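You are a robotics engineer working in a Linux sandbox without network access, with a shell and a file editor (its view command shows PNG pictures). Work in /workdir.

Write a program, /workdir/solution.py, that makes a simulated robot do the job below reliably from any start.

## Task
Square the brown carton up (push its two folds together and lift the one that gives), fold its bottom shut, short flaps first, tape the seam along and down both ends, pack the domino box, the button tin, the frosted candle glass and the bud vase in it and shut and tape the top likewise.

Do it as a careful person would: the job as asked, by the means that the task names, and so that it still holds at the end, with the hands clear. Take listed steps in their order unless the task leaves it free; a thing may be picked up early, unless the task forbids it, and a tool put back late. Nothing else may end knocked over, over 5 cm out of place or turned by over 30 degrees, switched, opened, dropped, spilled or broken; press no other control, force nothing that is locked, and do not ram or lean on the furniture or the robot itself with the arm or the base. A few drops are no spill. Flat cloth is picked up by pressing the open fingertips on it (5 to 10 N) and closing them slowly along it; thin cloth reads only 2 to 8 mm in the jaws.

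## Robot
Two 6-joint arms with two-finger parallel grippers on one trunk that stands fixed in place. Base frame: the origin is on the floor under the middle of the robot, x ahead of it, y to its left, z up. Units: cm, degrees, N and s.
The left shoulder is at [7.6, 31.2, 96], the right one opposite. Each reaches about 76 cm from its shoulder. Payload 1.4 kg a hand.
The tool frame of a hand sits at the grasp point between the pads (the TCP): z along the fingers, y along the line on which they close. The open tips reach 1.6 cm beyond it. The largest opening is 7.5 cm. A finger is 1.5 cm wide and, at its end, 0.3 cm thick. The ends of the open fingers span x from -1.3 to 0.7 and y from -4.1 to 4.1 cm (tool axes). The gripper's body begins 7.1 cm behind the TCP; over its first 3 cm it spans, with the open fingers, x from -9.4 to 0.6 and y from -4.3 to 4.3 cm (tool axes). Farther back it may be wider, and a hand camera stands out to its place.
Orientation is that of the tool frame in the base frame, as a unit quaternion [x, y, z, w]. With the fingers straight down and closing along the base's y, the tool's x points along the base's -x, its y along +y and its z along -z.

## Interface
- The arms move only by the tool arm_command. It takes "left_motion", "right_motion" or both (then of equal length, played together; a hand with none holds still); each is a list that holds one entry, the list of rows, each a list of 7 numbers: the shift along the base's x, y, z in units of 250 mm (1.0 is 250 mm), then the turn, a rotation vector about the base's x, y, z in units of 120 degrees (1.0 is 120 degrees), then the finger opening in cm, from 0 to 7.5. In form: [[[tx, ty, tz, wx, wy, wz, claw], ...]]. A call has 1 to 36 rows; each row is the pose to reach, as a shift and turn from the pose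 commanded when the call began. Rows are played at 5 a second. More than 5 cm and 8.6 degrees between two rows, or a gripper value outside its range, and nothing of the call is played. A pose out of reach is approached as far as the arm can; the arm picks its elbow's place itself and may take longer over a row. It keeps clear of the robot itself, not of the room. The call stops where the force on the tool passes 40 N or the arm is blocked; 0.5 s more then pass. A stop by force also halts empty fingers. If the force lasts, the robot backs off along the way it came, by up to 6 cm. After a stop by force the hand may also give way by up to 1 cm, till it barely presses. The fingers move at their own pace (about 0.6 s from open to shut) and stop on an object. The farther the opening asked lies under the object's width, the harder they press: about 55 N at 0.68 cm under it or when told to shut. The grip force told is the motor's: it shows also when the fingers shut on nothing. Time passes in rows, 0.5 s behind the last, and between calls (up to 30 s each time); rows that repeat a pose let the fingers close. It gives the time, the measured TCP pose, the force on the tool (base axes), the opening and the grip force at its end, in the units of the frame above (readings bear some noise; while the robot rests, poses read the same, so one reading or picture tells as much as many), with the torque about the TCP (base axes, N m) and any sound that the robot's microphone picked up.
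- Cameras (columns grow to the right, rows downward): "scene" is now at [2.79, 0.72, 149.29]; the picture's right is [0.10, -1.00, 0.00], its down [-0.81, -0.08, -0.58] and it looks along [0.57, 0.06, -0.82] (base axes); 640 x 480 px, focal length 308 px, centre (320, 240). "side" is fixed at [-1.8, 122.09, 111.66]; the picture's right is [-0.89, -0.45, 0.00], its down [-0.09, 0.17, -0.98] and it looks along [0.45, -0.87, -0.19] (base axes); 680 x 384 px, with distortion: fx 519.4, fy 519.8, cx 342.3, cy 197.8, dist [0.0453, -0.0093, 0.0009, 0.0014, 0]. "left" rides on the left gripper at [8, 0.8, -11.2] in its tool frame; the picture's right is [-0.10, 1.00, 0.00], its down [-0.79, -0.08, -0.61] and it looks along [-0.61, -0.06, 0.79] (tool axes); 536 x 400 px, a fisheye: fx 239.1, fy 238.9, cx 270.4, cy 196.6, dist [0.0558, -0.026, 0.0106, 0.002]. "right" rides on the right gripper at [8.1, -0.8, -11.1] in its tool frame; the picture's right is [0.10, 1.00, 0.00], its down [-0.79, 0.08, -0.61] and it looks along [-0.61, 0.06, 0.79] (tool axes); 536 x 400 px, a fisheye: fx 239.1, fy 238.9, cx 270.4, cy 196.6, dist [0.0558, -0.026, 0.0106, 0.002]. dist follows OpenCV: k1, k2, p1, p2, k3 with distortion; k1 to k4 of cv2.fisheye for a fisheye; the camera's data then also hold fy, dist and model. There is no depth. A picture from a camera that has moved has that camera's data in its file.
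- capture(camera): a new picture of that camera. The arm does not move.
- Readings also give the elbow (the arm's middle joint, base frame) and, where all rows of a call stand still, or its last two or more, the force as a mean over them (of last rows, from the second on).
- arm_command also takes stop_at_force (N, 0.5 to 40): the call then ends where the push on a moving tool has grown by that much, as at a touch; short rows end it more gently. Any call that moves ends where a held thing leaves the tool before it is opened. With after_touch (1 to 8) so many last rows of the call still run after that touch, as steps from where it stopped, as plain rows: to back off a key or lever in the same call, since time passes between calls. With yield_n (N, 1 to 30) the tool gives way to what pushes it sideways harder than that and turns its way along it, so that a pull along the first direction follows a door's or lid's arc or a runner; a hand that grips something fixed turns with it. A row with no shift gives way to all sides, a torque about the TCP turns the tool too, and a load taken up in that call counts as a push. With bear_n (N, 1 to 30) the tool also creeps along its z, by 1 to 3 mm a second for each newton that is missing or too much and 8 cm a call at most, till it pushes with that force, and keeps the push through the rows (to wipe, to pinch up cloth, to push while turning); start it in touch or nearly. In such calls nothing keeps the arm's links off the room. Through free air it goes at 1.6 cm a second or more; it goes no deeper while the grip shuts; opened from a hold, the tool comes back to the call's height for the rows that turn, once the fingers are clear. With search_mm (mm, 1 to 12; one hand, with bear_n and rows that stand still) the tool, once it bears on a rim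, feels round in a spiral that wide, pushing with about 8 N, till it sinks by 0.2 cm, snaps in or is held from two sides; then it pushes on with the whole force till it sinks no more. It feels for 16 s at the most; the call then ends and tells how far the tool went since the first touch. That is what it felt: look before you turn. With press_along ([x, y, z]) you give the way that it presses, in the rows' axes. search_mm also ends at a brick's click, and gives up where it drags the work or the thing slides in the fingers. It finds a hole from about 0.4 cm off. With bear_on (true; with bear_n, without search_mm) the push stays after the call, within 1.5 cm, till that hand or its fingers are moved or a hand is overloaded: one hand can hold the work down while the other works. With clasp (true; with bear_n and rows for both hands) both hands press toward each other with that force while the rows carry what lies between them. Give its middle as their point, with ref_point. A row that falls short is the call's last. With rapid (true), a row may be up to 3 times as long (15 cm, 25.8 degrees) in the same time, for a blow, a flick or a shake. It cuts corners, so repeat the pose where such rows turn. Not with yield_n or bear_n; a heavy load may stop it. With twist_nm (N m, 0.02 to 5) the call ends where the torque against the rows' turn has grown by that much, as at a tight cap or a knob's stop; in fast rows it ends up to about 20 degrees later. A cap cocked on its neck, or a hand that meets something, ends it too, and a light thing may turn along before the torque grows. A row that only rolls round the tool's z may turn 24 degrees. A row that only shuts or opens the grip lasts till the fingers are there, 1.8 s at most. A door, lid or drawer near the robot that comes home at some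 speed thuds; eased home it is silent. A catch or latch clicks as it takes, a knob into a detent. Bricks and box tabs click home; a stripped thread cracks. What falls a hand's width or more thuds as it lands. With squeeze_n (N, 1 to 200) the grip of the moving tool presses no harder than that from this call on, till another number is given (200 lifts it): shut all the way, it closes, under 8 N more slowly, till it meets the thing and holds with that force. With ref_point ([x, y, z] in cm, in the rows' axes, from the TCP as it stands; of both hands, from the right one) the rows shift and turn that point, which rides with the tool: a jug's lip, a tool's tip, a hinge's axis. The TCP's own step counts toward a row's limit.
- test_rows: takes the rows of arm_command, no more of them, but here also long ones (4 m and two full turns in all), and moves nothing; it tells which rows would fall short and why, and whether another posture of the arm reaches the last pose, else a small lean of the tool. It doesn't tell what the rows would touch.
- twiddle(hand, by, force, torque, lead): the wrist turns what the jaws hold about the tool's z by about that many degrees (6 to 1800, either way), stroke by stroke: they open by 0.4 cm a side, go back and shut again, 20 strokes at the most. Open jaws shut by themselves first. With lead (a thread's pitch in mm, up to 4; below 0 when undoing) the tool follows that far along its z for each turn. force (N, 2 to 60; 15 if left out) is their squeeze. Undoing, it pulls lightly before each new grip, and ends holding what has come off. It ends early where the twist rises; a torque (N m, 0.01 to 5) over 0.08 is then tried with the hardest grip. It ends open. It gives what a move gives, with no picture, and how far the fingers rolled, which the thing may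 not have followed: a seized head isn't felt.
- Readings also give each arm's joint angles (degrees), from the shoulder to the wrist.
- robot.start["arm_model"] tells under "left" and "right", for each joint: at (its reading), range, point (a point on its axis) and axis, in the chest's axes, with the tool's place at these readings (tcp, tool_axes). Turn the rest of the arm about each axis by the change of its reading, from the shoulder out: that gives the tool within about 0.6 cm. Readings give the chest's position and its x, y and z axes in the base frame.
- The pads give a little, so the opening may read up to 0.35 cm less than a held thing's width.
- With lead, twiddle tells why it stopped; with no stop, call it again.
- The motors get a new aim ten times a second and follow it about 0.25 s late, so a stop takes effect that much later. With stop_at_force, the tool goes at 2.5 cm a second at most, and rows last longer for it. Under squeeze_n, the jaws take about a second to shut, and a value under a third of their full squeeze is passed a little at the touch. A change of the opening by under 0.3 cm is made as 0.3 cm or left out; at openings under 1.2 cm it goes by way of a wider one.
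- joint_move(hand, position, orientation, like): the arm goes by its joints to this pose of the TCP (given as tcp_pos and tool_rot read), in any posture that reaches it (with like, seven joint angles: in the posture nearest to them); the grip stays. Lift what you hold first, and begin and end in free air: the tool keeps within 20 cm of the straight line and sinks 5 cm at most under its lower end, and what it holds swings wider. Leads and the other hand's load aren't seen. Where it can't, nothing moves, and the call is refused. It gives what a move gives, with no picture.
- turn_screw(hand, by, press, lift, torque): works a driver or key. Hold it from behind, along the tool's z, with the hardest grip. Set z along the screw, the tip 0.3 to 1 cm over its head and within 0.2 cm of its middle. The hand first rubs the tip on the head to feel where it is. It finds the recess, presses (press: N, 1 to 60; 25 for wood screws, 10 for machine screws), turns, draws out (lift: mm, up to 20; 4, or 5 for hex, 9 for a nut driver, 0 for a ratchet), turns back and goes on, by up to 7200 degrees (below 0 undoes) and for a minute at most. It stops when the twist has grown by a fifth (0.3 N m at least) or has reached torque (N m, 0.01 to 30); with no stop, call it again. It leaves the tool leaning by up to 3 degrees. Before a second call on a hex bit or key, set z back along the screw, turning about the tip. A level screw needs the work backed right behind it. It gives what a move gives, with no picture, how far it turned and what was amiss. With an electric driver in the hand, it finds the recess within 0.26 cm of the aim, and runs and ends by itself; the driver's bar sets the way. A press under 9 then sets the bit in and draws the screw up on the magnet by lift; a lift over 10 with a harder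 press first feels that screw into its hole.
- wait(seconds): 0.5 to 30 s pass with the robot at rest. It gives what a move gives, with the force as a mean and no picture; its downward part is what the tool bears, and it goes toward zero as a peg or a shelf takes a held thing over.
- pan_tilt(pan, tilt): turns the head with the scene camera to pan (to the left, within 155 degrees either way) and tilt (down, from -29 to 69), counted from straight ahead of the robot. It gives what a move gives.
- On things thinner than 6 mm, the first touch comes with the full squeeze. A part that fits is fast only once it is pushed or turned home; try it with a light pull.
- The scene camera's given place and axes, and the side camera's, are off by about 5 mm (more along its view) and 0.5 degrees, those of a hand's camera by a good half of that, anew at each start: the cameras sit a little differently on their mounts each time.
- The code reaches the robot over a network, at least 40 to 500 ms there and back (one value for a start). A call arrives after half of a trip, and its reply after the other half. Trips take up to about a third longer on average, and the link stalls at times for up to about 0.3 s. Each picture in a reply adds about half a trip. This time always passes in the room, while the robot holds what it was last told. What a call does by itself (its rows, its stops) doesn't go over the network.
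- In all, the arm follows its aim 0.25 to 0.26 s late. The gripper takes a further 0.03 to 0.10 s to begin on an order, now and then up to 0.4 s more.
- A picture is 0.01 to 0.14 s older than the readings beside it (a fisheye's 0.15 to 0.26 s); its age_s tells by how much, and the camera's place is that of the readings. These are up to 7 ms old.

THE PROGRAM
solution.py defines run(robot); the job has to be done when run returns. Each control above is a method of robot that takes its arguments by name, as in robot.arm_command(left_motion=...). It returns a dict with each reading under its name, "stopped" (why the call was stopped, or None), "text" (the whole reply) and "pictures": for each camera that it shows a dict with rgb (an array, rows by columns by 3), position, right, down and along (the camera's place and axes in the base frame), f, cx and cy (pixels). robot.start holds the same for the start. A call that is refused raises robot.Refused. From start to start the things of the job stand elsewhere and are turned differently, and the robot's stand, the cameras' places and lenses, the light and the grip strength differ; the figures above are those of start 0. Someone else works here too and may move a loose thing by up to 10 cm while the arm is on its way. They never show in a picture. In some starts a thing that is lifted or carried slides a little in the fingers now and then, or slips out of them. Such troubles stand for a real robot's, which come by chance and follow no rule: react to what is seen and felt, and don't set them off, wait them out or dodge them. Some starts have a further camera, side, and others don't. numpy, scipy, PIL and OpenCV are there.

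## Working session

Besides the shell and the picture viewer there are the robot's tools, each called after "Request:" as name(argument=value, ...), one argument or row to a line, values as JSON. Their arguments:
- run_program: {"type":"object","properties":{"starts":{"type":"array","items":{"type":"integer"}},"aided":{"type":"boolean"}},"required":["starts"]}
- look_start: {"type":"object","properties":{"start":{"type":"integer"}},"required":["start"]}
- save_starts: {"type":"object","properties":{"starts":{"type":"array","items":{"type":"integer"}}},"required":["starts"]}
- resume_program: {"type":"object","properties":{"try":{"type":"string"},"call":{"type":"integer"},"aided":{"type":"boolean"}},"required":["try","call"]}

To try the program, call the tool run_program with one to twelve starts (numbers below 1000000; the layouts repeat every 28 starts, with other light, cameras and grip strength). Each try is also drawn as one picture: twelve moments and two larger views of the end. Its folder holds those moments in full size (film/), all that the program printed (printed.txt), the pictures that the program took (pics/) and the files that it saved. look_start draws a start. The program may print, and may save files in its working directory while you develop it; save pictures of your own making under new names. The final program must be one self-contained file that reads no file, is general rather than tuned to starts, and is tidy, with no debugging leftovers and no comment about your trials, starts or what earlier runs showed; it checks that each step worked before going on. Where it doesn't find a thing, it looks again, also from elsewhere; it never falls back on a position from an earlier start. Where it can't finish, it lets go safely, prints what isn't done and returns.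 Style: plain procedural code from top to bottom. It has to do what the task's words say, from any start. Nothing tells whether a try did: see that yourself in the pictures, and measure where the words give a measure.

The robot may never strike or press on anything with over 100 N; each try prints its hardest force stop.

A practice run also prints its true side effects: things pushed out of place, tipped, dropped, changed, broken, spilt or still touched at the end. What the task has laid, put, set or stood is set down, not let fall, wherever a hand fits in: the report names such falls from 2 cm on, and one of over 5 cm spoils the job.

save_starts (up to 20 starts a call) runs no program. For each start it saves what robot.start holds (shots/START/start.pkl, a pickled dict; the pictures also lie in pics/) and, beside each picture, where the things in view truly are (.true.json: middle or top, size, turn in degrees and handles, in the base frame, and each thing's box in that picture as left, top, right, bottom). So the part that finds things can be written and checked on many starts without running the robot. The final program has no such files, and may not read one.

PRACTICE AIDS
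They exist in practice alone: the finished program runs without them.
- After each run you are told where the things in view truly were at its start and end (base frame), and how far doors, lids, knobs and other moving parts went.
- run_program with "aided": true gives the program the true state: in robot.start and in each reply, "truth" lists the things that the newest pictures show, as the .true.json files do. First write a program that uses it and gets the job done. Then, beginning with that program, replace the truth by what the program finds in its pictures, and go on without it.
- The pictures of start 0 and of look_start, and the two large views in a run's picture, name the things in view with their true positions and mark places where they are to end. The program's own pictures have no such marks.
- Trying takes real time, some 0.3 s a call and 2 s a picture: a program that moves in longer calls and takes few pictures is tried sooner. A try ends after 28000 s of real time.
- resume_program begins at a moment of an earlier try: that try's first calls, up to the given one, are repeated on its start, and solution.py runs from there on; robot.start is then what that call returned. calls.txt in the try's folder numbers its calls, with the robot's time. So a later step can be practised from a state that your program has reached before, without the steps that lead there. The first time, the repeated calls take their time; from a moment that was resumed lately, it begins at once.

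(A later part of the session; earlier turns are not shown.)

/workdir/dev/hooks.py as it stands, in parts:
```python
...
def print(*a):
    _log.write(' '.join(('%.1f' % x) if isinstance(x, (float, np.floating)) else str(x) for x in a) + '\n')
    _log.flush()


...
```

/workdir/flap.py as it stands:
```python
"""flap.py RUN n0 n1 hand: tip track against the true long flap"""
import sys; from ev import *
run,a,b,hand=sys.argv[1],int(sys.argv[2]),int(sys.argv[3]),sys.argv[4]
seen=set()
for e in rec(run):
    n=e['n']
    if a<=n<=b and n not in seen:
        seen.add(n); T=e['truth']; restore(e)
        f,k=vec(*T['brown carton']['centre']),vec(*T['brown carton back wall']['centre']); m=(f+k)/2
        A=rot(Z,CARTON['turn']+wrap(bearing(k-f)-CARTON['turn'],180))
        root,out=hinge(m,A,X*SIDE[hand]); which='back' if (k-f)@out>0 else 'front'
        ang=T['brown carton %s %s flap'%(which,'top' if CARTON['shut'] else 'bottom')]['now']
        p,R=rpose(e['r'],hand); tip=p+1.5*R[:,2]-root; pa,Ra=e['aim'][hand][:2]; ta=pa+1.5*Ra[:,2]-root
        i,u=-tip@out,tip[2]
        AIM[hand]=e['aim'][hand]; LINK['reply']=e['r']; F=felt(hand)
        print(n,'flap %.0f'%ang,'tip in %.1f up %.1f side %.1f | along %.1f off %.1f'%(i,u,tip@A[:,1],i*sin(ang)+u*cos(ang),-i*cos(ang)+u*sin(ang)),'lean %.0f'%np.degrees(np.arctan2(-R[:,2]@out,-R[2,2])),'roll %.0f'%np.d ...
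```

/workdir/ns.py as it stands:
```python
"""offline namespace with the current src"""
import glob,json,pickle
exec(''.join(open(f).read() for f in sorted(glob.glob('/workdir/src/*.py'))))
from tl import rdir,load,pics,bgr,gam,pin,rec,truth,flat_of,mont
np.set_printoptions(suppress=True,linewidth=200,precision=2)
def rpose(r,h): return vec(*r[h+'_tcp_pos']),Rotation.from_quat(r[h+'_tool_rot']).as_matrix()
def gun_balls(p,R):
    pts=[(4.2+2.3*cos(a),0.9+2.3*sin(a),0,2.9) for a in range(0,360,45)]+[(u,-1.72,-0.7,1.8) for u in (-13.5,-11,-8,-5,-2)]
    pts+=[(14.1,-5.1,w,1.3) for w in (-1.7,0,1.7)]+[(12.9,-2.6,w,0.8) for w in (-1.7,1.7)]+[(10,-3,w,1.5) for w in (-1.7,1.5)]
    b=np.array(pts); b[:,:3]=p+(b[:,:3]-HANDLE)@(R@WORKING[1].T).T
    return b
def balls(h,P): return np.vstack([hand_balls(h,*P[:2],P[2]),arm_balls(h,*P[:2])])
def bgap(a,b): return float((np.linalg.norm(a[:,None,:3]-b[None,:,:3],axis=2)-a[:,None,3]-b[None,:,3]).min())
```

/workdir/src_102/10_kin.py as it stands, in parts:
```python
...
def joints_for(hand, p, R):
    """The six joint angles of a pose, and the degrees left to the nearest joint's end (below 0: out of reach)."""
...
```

```bash
cd /workdir && cat dev/hooks.py; cat ev.py
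```

```text
# ================================================================ development hooks (not in the final program)
import json, pickle, traceback
np.set_printoptions(suppress=True, linewidth=250, precision=1)
DEV = {'n': 0, 'truth': {}, 'fresh': {}}
_log = open('log.txt', 'w')
_print = print


def print(*a):
    _log.write(' '.join(('%.1f' % x) if isinstance(x, (float, np.floating)) else str(x) for x in a) + '\n')
    _log.flush()


def _note(r):
    if r.get('truth') is not None:
        DEV['fresh'] = {t['name']: t for t in r['truth']}
        DEV['truth'].update(DEV['fresh'])


_STATE = ('AIM', 'SENT', 'HEADING', 'LAG', 'WORLD', 'LOAD', 'EDGES', 'CARTON', 'PLACES', 'PACKED', 'GREEN', 'OFFSET', 'SIZE', 'TRIED', 'TAKEN', 'GUESSES', 'STEP')
STEP = {'done': 0, 'at': 0}
_call = call


def _keep():
    with open('rec.pkl', 'ab') as f:
        pickle.dump({'n': DEV['n'], 'aim': AIM, 'r': {k: v for k, v in LINK['reply'].items() if k != 'pictures'}, 'truth': DEV['truth'], 'fresh': list(DEV['fresh']),
                     'state': {k: globals()[k] for k in _STATE if k in globals()}}, f)


def call(name, **kw):
    r = _call(name, **kw)
    DEV['n'] += 1
    _note(r)
    if name == 'arm_command':
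        s = '#%d t=%.0f' % (DEV['n'], r['time'])
        for h in SIDE:
            if h + '_motion' in kw:
                p, R = pose(h)
                s += ' | %s %s e%s r%s F%s g%.2f' % (h[0].upper(), p, p - AIM[h][0], rotvec(R @ AIM[h][1].T).round(0), felt(h).round(0), opening(h))
        extra = [l[:150] for l in r['text'].split('\n') if not l.startswith(('left_', 'right_', 'time', 'chest', 'head', 'left joints', 'right joints', 'stop'))]
        print(s, (r['stopped'] or '')[:90], extra or '')
    else:
        print('#%d %s %s' % (DEV['n'], name, kw.get('camera', '')))
        _keep()
    return r


_move = move


def move(*a, **kw):
    try:
        return _move(*a, **kw)
    finally:
        _keep()


def mark(tag):
    print('MARK', tag, DEV['n'], 't=%.0f' % LINK['reply']['time'])
    _keep()


def angles(tag=''):
    T = DEV['fresh']
    if not T:
        return
    f = lambda n: '%.0f' % T['brown carton ' + n]['now'] if 'brown carton ' + n in T else '-'
    w = [('%.1f' % (T[n]['now'] if 'back' not in n else 180 - T[n]['now'])) for n in T if 'wall' in n][:1]
    b = true_box() if 'brown carton' in T and 'brown carton back wall' in T else None
    if not w:
        return
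    print('   ', tag, 'wall', *w, 'bot', *[f(s + ' bottom flap') for s in ('front', 'back', 'left', 'right')], *(['top'] + [f(s + ' top flap') for s in ('front', 'back', 'left', 'right')] if CARTON.get('shut') else []),
          *([b[0], b[1]] if b else []))


def true_box(near=0):
    T = DEV['truth']
    if 'brown carton back wall' not in T or 'brown carton' not in T:
        return None
    a, b = vec(*T['brown carton']['centre']), vec(*T['brown carton back wall']['centre'])
    return (a + b) / 2, near + wrap(bearing(b - a) - near, 180)


def tell(*names):
    for n, t in sorted(DEV['truth'].items()):
        if any(k in n + '$' for k in names):
            print('   ', n, *[('%s=%s' % (k[0], t[k])) for k in ('centre', 'yaw', 'tilt', 'now') if k in t])


def snap(camera):
    return call('capture', camera=camera)['pictures'][camera]


def dev_begin(robot):
    begin(robot)
    _note(robot.start)
    if RESUME:
        import base64
        e = pickle.loads(base64.b64decode(RESUME))
        DEV['n'] = e['n']
        DEV['truth'] = {**e['truth'], **DEV['truth']}
        if 'state' in e:
            for k, v in e['state'].items():
                if k in ('PACKED', 'OFFSET', 'GUESSES'):
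                    globals()[k][:] = v
                elif k in globals():
                    globals()[k].update(v)
        STEP['at'] = 0
        for c in [CARTON] + GUESSES:
            if c:
                c['stance'] = next(s for s in (LYING, STANDING, ON_END) if np.allclose(s, c['stance']))
        for h in SIDE:
            LOAD[h] = LOAD[h] if LOAD[h][0] else EMPTY


def wall(n):
    return vec(*DEV['truth']['brown carton' + n]['centre'])


def body():
    T = DEV['truth']
    if not all('brown carton' + n in T for n in ('', ' back wall', ' left wall', ' right wall')):
        return
    m = (wall('') + wall(' back wall')) / 2
    y = unit(wall(' back wall') - wall(''))
    fresh = [n for n in ('left', 'right') if 'brown carton %s wall' % n in DEV['fresh']]
    x = unit(m - wall(' left wall')) if 'right' not in fresh else unit(wall(' right wall') - m)
    print('    body', m, 'long', x.round(2).tolist(), 'across', y.round(2).tolist())


def roll_log(step, at, trim, words):
    print('ROLL', np.round(step, 1), '->', at, 'trim', trim, [words] if words else '')


_look = look


def look():
    shown = _look()
    T, out = DEV['fresh'], []
    for n in list(THINGS) + ['tall shaker', 'short shaker', 'tape gun']:
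        t = T.get(n) or T.get('red ' + n)
        if n not in PACKED:
            e = '?' if not t or n not in WORLD else '%s%s' % ((WORLD[n][0][:2] - vec(*t['centre'][:2])).round(1).tolist(), '' if is_round(n) else ' %.0f' % wrap(WORLD[n][1] - t['yaw'], 360 if 'gun' in n else 180))
            out.append('%s%s %s' % (n.split()[0 if 'shaker' in n else -1], '' if n in shown else ' UNSEEN', e))
    print('    look', '; '.join(out))
    return shown


_see_carton = see_carton
_fit_carton = fit_carton


def fit_carton(*a, **k):
    r = _fit_carton(*a, **k)
    DEV.setdefault('fits', []).append(r)
    return r


def see_carton():
    DEV['fits'] = []
    try:
        return _see_carton()
    finally:
        b = carton_error()
        print('    see', *['%.0f/%.2f' % f[:2] for f in DEV['fits'][:3]], '(%d)' % len(DEV['fits']), vec(*CARTON['mid']), 'turn', CARTON['turn'], 'shear', CARTON['shear'], 'flaps', np.round(CARTON['flaps']).tolist(),
              *(['ERR', *b] if b else []))
        if b:
            angles()


def carton_error():
    P = np.array([t['centre'] for n, t in DEV['fresh'].items() if 'carton' in n and 'inside' not in n])
    if len(P) < 3:
        return None
    M = carton_panels(carton_numbers())[0].mean(1)
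    Q = M[np.linalg.norm(P[:, None] - M, axis=2).argmin(1)]
    p, q = (P - P.mean(0))[:, :2], (Q - Q.mean(0))[:, :2]
    return (Q - P).mean(0), np.degrees(np.arctan2((p[:, 0] * q[:, 1] - p[:, 1] * q[:, 0]).sum(), (p * q).sum())), 'max', np.linalg.norm(Q - P, axis=1).max()


_insist = insist


def insist(tries, step, *a):
    STEP['at'] += 1
    if STEP['at'] <= STEP['done']:
        return True
    if STEP['at'] > DEV.get('last', 99):
        raise SystemError('stop')
    def logged(*a):
        mark('%d %s %s' % (STEP['at'], step.__name__, a[0] if a and isinstance(a[0], str) else ''))
        try:
            return step(*a)
        except Trouble as t:
            _print('%s t=%.0f: %s' % (step.__name__, LINK['reply']['time'], str(t)[:70]))
            print('IN', ' '.join('%s:%d' % (f.name, f.lineno) for f in traceback.extract_tb(t.__traceback__)[1:-2]))
            raise
    ok = _insist(tries, logged, *a)
    if ok:
        STEP['done'] = STEP['at']
    else:
        _print('GAVE UP', step.__name__)
    return ok


def guarded(job):
    def run(robot):
        try:
            job(robot)
        except Exception:
            print(traceback.format_exc())
            _print(traceback.format_exc().split('\n')[-2][-150:])
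        finally:
            print('END', DEV['n'], 't=%.0f' % LINK['reply']['time'])
    return run
import ns,re; from ns import *
def caps(run,cam='scene'):
    d=rdir(run)
    nums=[int(m.group(1)) for m in re.finditer(r'#(\d+) capture '+cam,open(d+'/log.txt').read())]
    fs=[f for f in pics(run,cam) if '/000_' not in f][-len(nums):] if nums else []
    R={}
    for e in rec(run): R.setdefault(e['n'],e)
    return [(n,f,R[n]) for n,f in zip(nums,fs)]
def draw(raw,p,best,size=300):
    P=carton_panels(best)[0]; q=project(p,P.reshape(-1,3)); c=(q.min(0)+q.max(0))/2; h=max(np.ptp(q,axis=0))/2+14; k=size/2/h
    a=cv2.warpAffine(gam(bgr(raw['rgb']),0.75),np.column_stack([np.eye(2),h-c])*k,(size,size),flags=cv2.INTER_CUBIC)
    m=P.mean(1); v=dict(p,tints=a,f=p['f']*k,cx=(p['cx']-c[0]+h)*k,cy=(p['cy']-c[1]+h)*k)
    lab=paint(v,P[np.argsort(m[:,2]-np.linalg.norm(m-p['position'],axis=1))])
    a[:-1,:-1][(lab[1:,:-1]!=lab[:-1,:-1])|(lab[:-1,1:]!=lab[:-1,:-1])]=(255,0,0)
    return a
def restore(e):
    for k,v in e['state'].items():
        if k in('PACKED','OFFSET','GUESSES'): getattr(ns,k)[:]=v
        elif hasattr(ns,k): getattr(ns,k).clear(); getattr(ns,k).update(v)
    for c in [CARTON]+GUESSES:
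        if c: c['stance']=next(s for s in (LYING,STANDING,ON_END) if np.allclose(s,c['stance']))
```

```bash
cd /workdir && ls runs | tail -12; ./py flap.py 105_start31 184 232 left | head -40; ./py flap.py 105_start31 184 204 right
```

```text
100_start58
101_start3
101_start30
101_start5
102_start30
102_start5
103_start30
104_start30
105_start31
105_start40
105_start44
105_start5
184 flap -1 tip in -27.2 up 12.9 side 34.6 | along 13.6 off 26.8 lean -8 roll 0 yaw 66 F in -0.2 down 0.7 z 86.6
185 flap -1 tip in -27.2 up 12.9 side 34.6 | along 13.6 off 26.8 lean -8 roll 0 yaw 66 F in -0.2 down 0.7 z 86.6
186 flap -1 tip in -4.1 up 10.7 side 0.9 | along 10.8 off 3.9 lean 35 roll 20 yaw 2 F in 0.0 down -0.8 z 86.6
187 flap -1 tip in -2.5 up -1.7 side 1.2 | along -1.6 off 2.6 lean 39 roll 5 yaw 3 F in -0.2 down -1.3 z 86.6
188 flap 0 tip in -1.4 up -1.0 side 0.8 | along -1.0 off 1.4 lean 40 roll 4 yaw 2 F in 0.7 down 0.5 z 86.6
189 flap 6 tip in -0.5 up -1.0 side 0.9 | along -1.0 off 0.4 lean 42 roll 3 yaw 2 F in 1.9 down 0.8 z 86.7
190 flap 6 tip in -0.4 up -0.9 side 0.9 | along -0.9 off 0.3 lean 42 roll 3 yaw 2 F in 1.6 down 0.9 z 86.7
191 flap 7 tip in -0.3 up -1.1 side 0.8 | along -1.1 off 0.2 lean 42 roll 4 yaw 2 F in 2.2 down 0.6 z 86.8
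192 flap 7 tip in -0.4 up -1.1 side 0.9 | along -1.1 off 0.2 lean 42 roll 4 yaw 2 F in 2.8 down 0.6 z 86.8
193 flap 7 tip in -0.2 up -0.9 side 0.8 | along -1.0 off 0.1 lean 42 roll 3 yaw 2 F in 3.4 down 0.6 z 86.6
194 flap 7 tip in -0.3 up -1.0 side 0.8 | along -1.0 off 0.1 lean 42 roll 3 yaw 2 F in 3.2 down 0.4 z 86.6
195 flap 7 tip in -0.2 up -1.1 side 0.8 | along -1.1 off 0.0 lean 42 roll 3 yaw 2 F in 4.1 down 0.2 z 86.6
196 flap 7 tip in -0.1 up -1.1 side 0.9 | along -1.1 off -0.0 lean 42 roll 3 yaw 3 F in 5.3 down 0.2 z 86.6
197 flap 7 tip in -0.1 up -1.0 side 0.9 | along -1.0 off -0.1 lean 42 roll 3 yaw 3 F in 6.1 down 0.2 z 86.6
198 flap 7 tip in -0.0 up -1.0 side 0.9 | along -1.0 off -0.1 lean 42 roll 3 yaw 3 F in 6.2 down 0.2 z 86.6
199 flap 6 tip in -0.1 up -0.9 side 0.9 | along -0.9 off 0.0 lean 42 roll 3 yaw 3 F in 5.7 down 0.7 z 86.6
200 flap 8 tip in -0.3 up -1.4 side 0.9 | along -1.4 off 0.1 lean 42 roll 3 yaw 3 F in 2.3 down -0.4 z 86.6
201 flap 8 tip in -0.4 up -1.3 side 0.9 | along -1.3 off 0.2 lean 42 roll 3 yaw 3 F in 1.6 down -0.1 z 86.6
202 flap 8 tip in -0.5 up -1.3 side 0.8 | along -1.4 off 0.3 lean 41 roll 3 yaw 3 F in 0.0 down 0.2 z 86.6
203 flap 1 tip in -3.8 up 11.4 side 0.7 | along 11.3 off 4.1 lean 36 roll 22 yaw -0 F in 0.0 down 0.8 z 86.6
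204 flap 1 tip in -28.1 up 12.9 side 33.5 | along 12.2 off 28.4 lean -8 roll 0 yaw 69 F in 0.3 down -0.3 z 86.6
205 flap 1 tip in -28.1 up 12.9 side 33.5 | along 12.2 off 28.4 lean -8 roll 0 yaw 69 F in 0.3 down -0.3 z 86.6
206 flap 1 tip in -5.6 up 10.9 side 0.6 | along 10.7 off 5.8 lean 18 roll 21 yaw 1 F in -0.1 down -0.3 z 86.6
207 flap 1 tip in -5.4 up 5.3 side 0.7 | along 5.1 off 5.5 lean 15 roll 13 yaw 2 F in -0.0 down -0.7 z 86.6
208 flap 1 tip in -2.1 up 5.4 side 0.0 | along 5.3 off 2.3 lean 13 roll 15 yaw 2 F in -0.1 down 0.2 z 86.6
209 flap 10 tip in -0.8 up 5.0 side -0.1 | along 4.8 off 1.6 lean 14 roll 15 yaw 0 F in 1.8 down -0.2 z 86.7
210 flap 11 tip in 0.3 up 5.4 side -0.2 | along 5.3 off 0.7 lean 13 roll 16 yaw -1 F in 2.6 down 1.8 z 87.2
211 flap 17 tip in 0.9 up 5.4 side -0.2 | along 5.4 off 0.6 lean 12 roll 17 yaw -1 F in 3.2 down 1.9 z 87.2
212 flap 22 tip in 1.9 up 5.1 side -0.2 | along 5.5 off 0.1 lean 13 roll 18 yaw -0 F in 3.5 down 2.3 z 87.3
213 flap 28 tip in 2.3 up 4.5 side -0.2 | along 5.1 off 0.1 lean 13 roll 17 yaw 0 F in 3.7 down 1.8 z 87.1
214 flap 27 tip in 2.2 up 4.4 side -0.1 | along 5.0 off 0.1 lean 14 roll 16 yaw 0 F in 6.0 down 3.5 z 87.0
215 flap 27 tip in 2.3 up 4.4 side -0.0 | along 5.0 off -0.0 lean 14 roll 15 yaw 1 F in 6.8 down 4.4 z 87.0
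216 flap 29 tip in 2.1 up 4.0 side 0.3 | along 4.5 off 0.1 lean 14 roll 14 yaw 0 F in 8.0 down 4.1 z 86.8
217 flap 30 tip in 1.8 up 3.4 side 0.6 | along 3.9 off 0.2 lean 14 roll 12 yaw 0 F in 9.4 down 4.3 z 86.6
218 flap 31 tip in 1.3 up 2.2 side 1.5 | along 2.5 off 0.0 lean 14 roll 9 yaw 1 F in 10.6 down 3.3 z 86.6
219 flap 31 tip in 1.2 up 2.2 side 1.4 | along 2.5 off 0.1 lean 14 roll 10 yaw 1 F in 11.6 down 5.6 z 86.6
220 flap 30 tip in 1.4 up 2.1 side 1.5 | along 2.5 off -0.1 lean 14 roll 10 yaw 0 F in 12.2 down 6.2 z 86.6
221 flap 30 tip in 1.1 up 1.6 side 1.6 | along 1.9 off -0.1 lean 15 roll 8 yaw 1 F in 12.9 down 7.3 z 86.6
222 flap 32 tip in 0.6 up 0.5 side 2.1 | along 0.7 off -0.3 lean 15 roll 6 yaw 2 F in 13.6 down 6.6 z 86.6
223 flap 22 tip in 0.3 up 0.2 side 2.1 | along 0.3 off -0.3 lean 24 roll 2 yaw 4 F in 9.9 down 12.7 z 86.6
184 flap -1 tip in -34.8 up 12.8 side 1.2 | along 13.6 off 34.4 lean 8 roll -0 yaw -67 F in 0.1 down -0.9 z 86.6
185 flap -1 tip in -34.8 up 12.8 side 1.2 | along 13.6 off 34.4 lean 8 roll -0 yaw -67 F in 0.1 down -0.9 z 86.6
186 flap -1 tip in -6.5 up 10.8 side -0.3 | along 11.0 off 6.3 lean 24 roll 1 yaw 4 F in 0.2 down -0.4 z 86.6
187 flap -1 tip in -5.8 up 5.7 side -0.7 | along 5.8 off 5.6 lean 20 roll 0 yaw 3 F in -0.1 down 0.3 z 86.6
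188 flap -1 tip in -1.7 up 5.3 side 0.0 | along 5.3 off 1.6 lean 18 roll 0 yaw 2 F in 0.4 down 0.4 z 86.6
189 flap 7 tip in -0.3 up 5.3 side 0.2 | along 5.2 off 0.9 lean 19 roll -0 yaw 1 F in 1.8 down 0.2 z 86.7
190 flap 9 tip in -0.0 up 5.3 side 0.4 | along 5.3 off 0.9 lean 17 roll 1 yaw 1 F in 3.0 down 0.5 z 86.7
191 flap 14 tip in 0.7 up 5.2 side 0.4 | along 5.2 off 0.6 lean 17 roll 1 yaw 1 F in 3.7 down 0.8 z 86.8
192 flap 17 tip in 1.2 up 5.2 side 0.4 | along 5.3 off 0.3 lean 17 roll 1 yaw 1 F in 4.2 down 1.3 z 86.8
193 flap 23 tip in 2.0 up 5.2 side 0.2 | along 5.6 off 0.2 lean 18 roll 0 yaw 0 F in 4.6 down 1.9 z 86.6
194 flap 26 tip in 1.7 up 4.1 side 0.6 | along 4.4 off 0.2 lean 17 roll 1 yaw 0 F in 6.0 down 1.2 z 86.6
195 flap 26 tip in 1.7 up 4.0 side 0.6 | along 4.3 off 0.2 lean 17 roll 1 yaw 0 F in 7.2 down 2.2 z 86.6
196 flap 27 tip in 1.8 up 3.9 side 0.6 | along 4.3 off 0.2 lean 17 roll 1 yaw 1 F in 8.2 down 2.8 z 86.6
197 flap 31 tip in 2.1 up 3.8 side 0.4 | along 4.3 off 0.2 lean 18 roll 1 yaw 1 F in 8.9 down 3.7 z 86.6
198 flap 40 tip in 2.6 up 3.4 side 0.5 | along 4.3 off 0.3 lean 20 roll 1 yaw 1 F in 8.9 down 4.9 z 86.6
199 flap 59 tip in 3.3 up 2.5 side 0.5 | along 4.1 off 0.4 lean 23 roll 1 yaw 1 F in 7.4 down 5.1 z 86.6
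200 flap 67 tip in 3.5 up 2.0 side 0.5 | along 4.0 off 0.4 lean 30 roll -0 yaw 0 F in 6.9 down 10.3 z 86.6
201 flap 89 tip in 3.8 up 1.0 side 0.5 | along 3.8 off 0.9 lean 33 roll 0 yaw 0 F in 5.5 down 10.8 z 86.6
202 flap 90 tip in 3.7 up 0.9 side 0.5 | along 3.7 off 0.9 lean 35 roll -0 yaw -0 F in 5.9 down 13.3 z 86.6
203 flap 47 tip in -2.6 up 10.9 side 0.3 | along 5.6 off 9.8 lean 45 roll -0 yaw 2 F in -0.0 down -0.3 z 86.6
204 flap 47 tip in -35.0 up 12.8 side 3.2 | along -16.7 off 33.3 lean 7 roll 0 yaw -69 F in 0.2 down -0.2 z 86.6
```

```bash
cd /workdir && cat > t.py <<'E'
from ev import *
for e in rec('105_start31'):
    if e['n'] in (208,212,214,216,218,220):
        p,R=e['aim']['left'][:2]; q,m=joints_for('left',p,R); q2=joints_for('left',*rpose(e['r'],'left'))[0]
        print(e['n'],p,q,m,q2)
E
./py t.py; grep -v '^#' runs/105_start31/log.txt | sed -n '/MARK 11/,/MARK 13/p' | cut -c1-150 | head -60
```

```text
208 [51.88  6.36 98.3 ] [ 28.58  48.47  35.39  80.11  79.33 -81.03] 7.889573270235914 [ 28.65  47.92  36.22  78.85  79.27 -81.01]
212 [49.41  0.48 97.93] [ 35.25  47.15  39.3   74.42  78.75 -76.21] 13.583692458692425 [ 33.74  46.53  38.38  75.25  82.37 -76.74]
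214 [48.63 -0.76 96.58] [ 35.35  49.28  38.11  75.08  74.21 -75.66] 12.921467824927475 [ 33.69  48.19  37.2   76.07  80.89 -76.11]
216 [47.62 -1.96 95.77] [ 36.21  49.95  38.62  74.93  71.63 -75.54] 13.071627143062898 [ 33.67  48.78  37.4   76.63  80.32 -76.03]
218 [46.81 -2.63 94.57] [ 35.99  52.66  36.18  77.18  67.52 -75.68] 10.819237472349087 [ 32.7   51.82  35.32  80.7   78.79 -76.34]
220 [45.84 -3.19 93.39] [ 36.31  52.73  38.77  76.22  65.04 -75.66] 11.784329685410171 [ 32.6   50.44  38.18  78.85  78.18 -76.79]
MARK 11 shut_short_flaps  149 t=265
    see 12025/0.97 (1) [43.  -2.8 86.6] turn 1.3 shear -2.0 flaps [-3.0, -3.0, 76.0, 2.0] ERR [ 0.5 -0.1 -0. ] 0.6 max 0.7
     wall 87.0 bot -1 -2 73 0
     wall 87.0 bot -1 -2 65 8 [42.8 -3.3 86.7] -0.7
    push -4.4 2.5
     wall 87.9 bot -1 -2 65 13 [42.6 -3.3 86.8] -0.4
    push 5.2 2.8
     wall 88.0 bot -1 -2 65 19 [42.6 -3.3 86.8] -0.7
    push 14.0 3.3
     wall 86.5 bot -2 -2 65 23 [43.2 -3.2 86.6] 1.1
    push 20.6 4.0
     wall 86.5 bot -2 -2 65 26 [43.2 -3.2 86.6] 1.1
    push 24.7 5.0
     wall 86.5 bot -2 -2 65 40 [43.2 -3.2 86.6] 1.1
    push 37.0 4.9
     wall 86.6 bot -2 -2 65 50 [43.2 -3.2 86.6] 1.1
    push 47.3 5.2
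     wall 86.6 bot -2 -2 65 62 [43.2 -3.2 86.6] 1.1
    push 60.0 5.1
     wall 86.6 bot -2 -2 65 66 [43.2 -3.2 86.6] 1.1
    push 63.9 6.1
     wall 86.6 bot -2 -3 65 72 [43.2 -3.2 86.6] 1.1
    push 68.7 7.1
     wall 87.2 bot -2 -1 65 112 [43.3 -5.5 86.6] 0.4
     wall 86.6 bot -1 -1 65 57 [43.5 -6.  86.6] -0.4
MARK 11 shut_short_flaps  166 t=289
    see 11198/0.96 10871/0.97 (2) [43.8 -5.9 86.6] turn 2.8 shear -2.0 flaps [2.0, -2.0, 73.0, 58.0] ERR [ 0.3  0.  -0.1] 0.1 max 0.6
     wall 86.6 bot -1 -1 65 57
     wall 87.4 bot -2 -1 152 144 [43.5 -6.1 86.6] 0.7
     wall 86.9 bot -2 -1 172 150 [43.5 -5.8 86.6] 0.4
     wall 85.8 bot -1 -1 144 170 [43.2 -6.8 86.6] 0.4
     wall 87.3 bot -1 -1 108 109 [43.2 -5.8 86.6] 0.7
MARK 11 shut_short_flaps  175 t=310
    see 11253/0.97 11163/0.97 (2) [43.6 -5.8 86.6] turn 3.4 shear -2.0 flaps [2.0, -2.0, 91.0, 96.0] ERR [0.3 0.  0.3] 0.3 max 1.2
     wall 87.3 bot -1 -1 108 109
MARK 12 shut_long_flaps  176 t=310
    see 11261/0.97 (1) [43.6 -5.8 86.6] turn 3.2 shear -2.0 flaps [2.0, -2.0, 91.0, 96.0] ERR [0.3 0.  0.3] 0.1 max 1.2
     wall 87.3 bot -1 -1 108 109
     wall 87.3 bot -1 -1 104 104 [44.  -6.1 86.7] -1.1
     wall 87.3 bot -3 -1 104 104 [48.5 -3.9 86.8] 66.6
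     wall 87.3 bot -1 -1 104 104 [48.4 -3.6 86.6] 66.9
MARK 12 shut_long_flaps  184 t=329
    see 7162/0.94 3157/0.45 (2) [48.1 -3.9 86.6] turn 70.2 shear -2.0 flaps [-2.0, 4.0, 98.0, 100.0] ERR [-0.2 -0.3  0.1] 1.0 max 0.6
     wall 87.4 bot 7 6 93 92 [48.4 -4.6 86.7] 69.1
    push -4.3 2.5
     wall 87.4 bot 9 6 91 92 [48.5 -4.4 86.7] 68.3
    push 0.5 3.5
     wall 87.4 bot 14 7 91 92 [48.5 -4.4 86.8] 68.6
    push 8.0 4.0
     wall 87.4 bot 17 7 91 92 [48.5 -4.4 86.8] 68.3
    push 13.7 4.9
     wall 87.4 bot 23 7 91 92 [48.5 -4.3 86.6] 68.6
    push 23.3 5.2
     wall 87.4 bot 26 7 91 92 [48.5 -4.3 86.6] 68.6
    push 24.3 6.6
     wall 87.4 bot 26 7 91 92 [48.5 -4.3 86.6] 68.5
    push 24.8 8.1
     wall 87.4 bot 27 7 91 92 [48.5 -4.3 86.6] 68.1
    push 26.5 9.4
     wall 87.4 bot 31 7 91 92 [48.5 -4.3 86.6] 68.1
```

```bash
cd /workdir && for s in 5 40 44; do echo == $s; grep -n -E '^(held|roller|tape |MARK (13|aim|half)|Trouble|IN)' runs/105_start$s/log.txt | cut -c1-140 | head -9; done; ./py roll.py 105_start5 200 330 | head -36 | cut -c1-150
```

```text
== 5
51:IN make_room:1488 <genexpr>:1488 shift:1334 rise:731
52:Trouble: stopped in row 3 (left hand): the held thing left the tool; the commanded pose is now the measured one
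449:MARK 13 seal  228 t=422
470:MARK 13 seal  242 t=442
491:MARK 13 seal  256 t=463
518:held 9.2 [45.6 -1.6 72.1 -3.9 93.8 90.  90.  90. ] [ 0.1  0.  -1.1]
519:roller [0.7 1.7] 8.5
520:MARK aim 271 t=497
563:MARK half 292 t=526
== 40
53:IN make_room:1488 <genexpr>:1488 shift:1334 rise:732
54:Trouble: stopped in row 5 (left hand): the held thing left the tool; the commanded pose is now the measured one
73:IN make_room:1488 <genexpr>:1488 shift:1334 rise:732
74:Trouble: stopped in row 1 (left hand): the held thing left the tool; the commanded pose is now the measured one
433:MARK 13 seal  212 t=374
454:MARK 13 seal  226 t=394
481:held 6.3 [46.8  0.9 85.2 -2.  91.5 93.  90.  90. ] [1.1 1.1 4.5]
482:roller [0.4 0.4] 2.8
483:MARK aim 241 t=427
== 44
257:IN open_carton:1531 fold_first:984 grip:282
258:Trouble: a pose was out of reach
429:MARK 13 seal  219 t=438
450:MARK 13 seal  233 t=461
471:MARK 13 seal  247 t=483
498:held 8.1 [44.2 -1.7 75.1 -2.  91.5 90.  90.  90. ] [ 0.  -0.2 -1.5]
499:roller [-0.1 -2. ] 2.5
500:MARK aim 262 t=519
545:MARK half 284 t=552
269 [-10.5 8.5 80. 0. 0. ] -> [ -0.4 -10.7 9.1]  TRUE [  1.6 -12.4   8.7] w [-4. -4.] tilt 72  
270 [-10.5 8. 80. 0. 0. ] -> [ -0.3 -10.9 8.9]  TRUE [  1.9 -12.6   8.5] w [-3. -5.] tilt 71  
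272 [-15. 7. 82. 0. 0.] -> [ -0.2 -15.3 7.9]  TRUE [  0.7 -16.9   7.4] w [-2. -5.] tilt 73  
273 [-14.5 0. 84. 0. 0. ] -> [ 0.1 -14.6 1.1]  TRUE [  1.  -16.3   0.5] w [-2. -5.] tilt 74  
274 [-14.5 -1.2 84. 0. 0. ] -> [ 0.2 -14.6 -0. ]  TRUE [  0.9 -16.3  -0.6] w [-3. -5.] tilt 74  
275 [-12.6 -1.2 84. 7. 0. ] -> [ -0.9 -10. -1.8]  TRUE [ -0.3 -12.7  -2.6] w [-4. -4.] tilt 79  
276 [-12.6 -0.2 84. 7. 0. ] -> [ -0.8 -10. -1.7]  TRUE [ -0.4 -12.6  -2.6] w [-3. -3.] tilt 80  
277 [-12.6 0.8 84. 7. 0. ] -> [ -0.4 -10. -0.2]  TRUE [ -0.  -12.6  -1.1] w [-3. -3.] tilt 80  
278 [-12.6 1.8 84. 7. 0. ] -> [ -0.3 -10. 0.8]  TRUE [  0.1 -12.8  -0.2] w [-2. -3.] tilt 79  
279 [-12.6 2.8 84. 7. 0. ] -> [ -0.2 -10. 1.6]  TRUE [  0.3 -12.6   0.6] w [-1. -3.] tilt 80 ['rip'] 
280 [-12.6 3.8 84. 7. 0. ] -> [ -0.1 -10. 2.7]  TRUE [  0.3 -12.6   1.7] w [-3. -3.] tilt 80 ['rip'] 
281 [-12.6 3.8 83. 1.5 0. ] -> [ 0.4 -10.7 3.1]  TRUE [  0.9 -12.5   2.2] w [-3. -4.] tilt 78  
282 [-12.6 4.6 83. 1.5 0. ] -> [ 0.4 -10.9 4. ]  TRUE [  0.9 -12.8   3.1] w [-3. -4.] tilt 78  
283 [-12.6 5.4 83. 1.5 0. ] -> [ 0.2 -10.7 4.4]  TRUE [  0.8 -12.5   3.5] w [-1. -4.] tilt 78  
284 [-12.6 6.2 83. 1.5 0. ] -> [ 0.2 -10.9 5.5]  TRUE [  0.8 -12.9   4.7] w [-2. -4.] tilt 77  
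285 [-12.6 7. 83. 1.5 0. ] -> [ 0.1 -10.8 5.9]  TRUE [  0.8 -12.5   5.1] w [-3. -4.] tilt 78  
286 [-9.6 6.9 80. 0. 0.5] -> [ 0.4 -9.9 7. ]  TRUE [  1.1 -10.5   6.6] w [-3. -5.] tilt 71  
287 [-9.6 6.9 80. 0. 0.5] -> [ 0.2 -9.9 6.9]  TRUE [  0.9 -10.5   6.6] w [-1. -5.] tilt 71  
288 [-9.6 6.9 80. 0. 0.5] -> [ 0.1 -9.8 7. ]  TRUE [  0.9 -10.3   6.6] w [-1. -5.] tilt 71  
289 [-9.4 6.7 77. 0. 4. ] -> [-0.4 -9.2 6.6]  TRUE [ 0.3 -9.9  6.5] w [-2. -4.] tilt 68  
290 [-9.2 6.7 75. 0. 8. ] -> [-0.5 -9. 6.3]  TRUE [ 0.4 -9.7  6.6] w [-2. -4.] tilt 66 ['rip'] 
291 [-6. 6.7 73. 0. 9. ] -> [-0.1 -6.9 6.1]  TRUE [ 0.8 -7.8  6.6] w [-3. -4.] tilt 63 ['rip'] 
292 [-3. 6.7 72. 0. 9. ] -> [-0. -3.1 6. ]  TRUE [ 0.9 -3.8  6.6] w [-3. -4.] tilt 63 ['rip'] 
296 [ 3. 6.7 55. 0. 9. ] -> [-0.5 3.7 5.6]  TRUE [1.2 3.2 6.6] w [-3. -3.] tilt 47 ['rip, rip'] 
297 [ 7. 6.7 46. 0. 9. ] -> [-0.6 7.3 5.4]  TRUE [1.1 7.2 6.5] w [-3. -2.] tilt 40 ['rip'] 
298 [10.8 6.7 41. 0. 9. ] -> [-0.6 10.5 5.3]  TRUE [ 1.1 10.5  6.5] w [-3. -1.] tilt 34 ['rip'] 
299 [12.8 6.7 40. 0. 2. ] -> [ 0.5 13.6 5.9]  TRUE [ 1.7 14.   6.8] w [-4. -3.] tilt 35  
300 [14.2 6.7 38. 0. 0. ] -> [ 1.5 14.7 7.6]  TRUE [ 2.7 15.   8.9] w [-4. -6.] tilt 31  
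301 [14.2 3.8 38. 0. 0. ] -> [ 0.4 14.1 4.5]  TRUE [ 1.6 14.6  5.6] w [-3. -5.] tilt 31  
302 [13.4 3.6 38. 0. 0. ] -> [ 0.5 13.6 4.1]  TRUE [ 1.5 14.1  5.3] w [-4. -5.] tilt 31  
303 [12.6 3.6 38. -7. 0. ] -> [-4.1 7.8 5.2]  TRUE [-3.2  8.2  6.6] w [ 4. -3.] tilt 24 ['snap'] 
```

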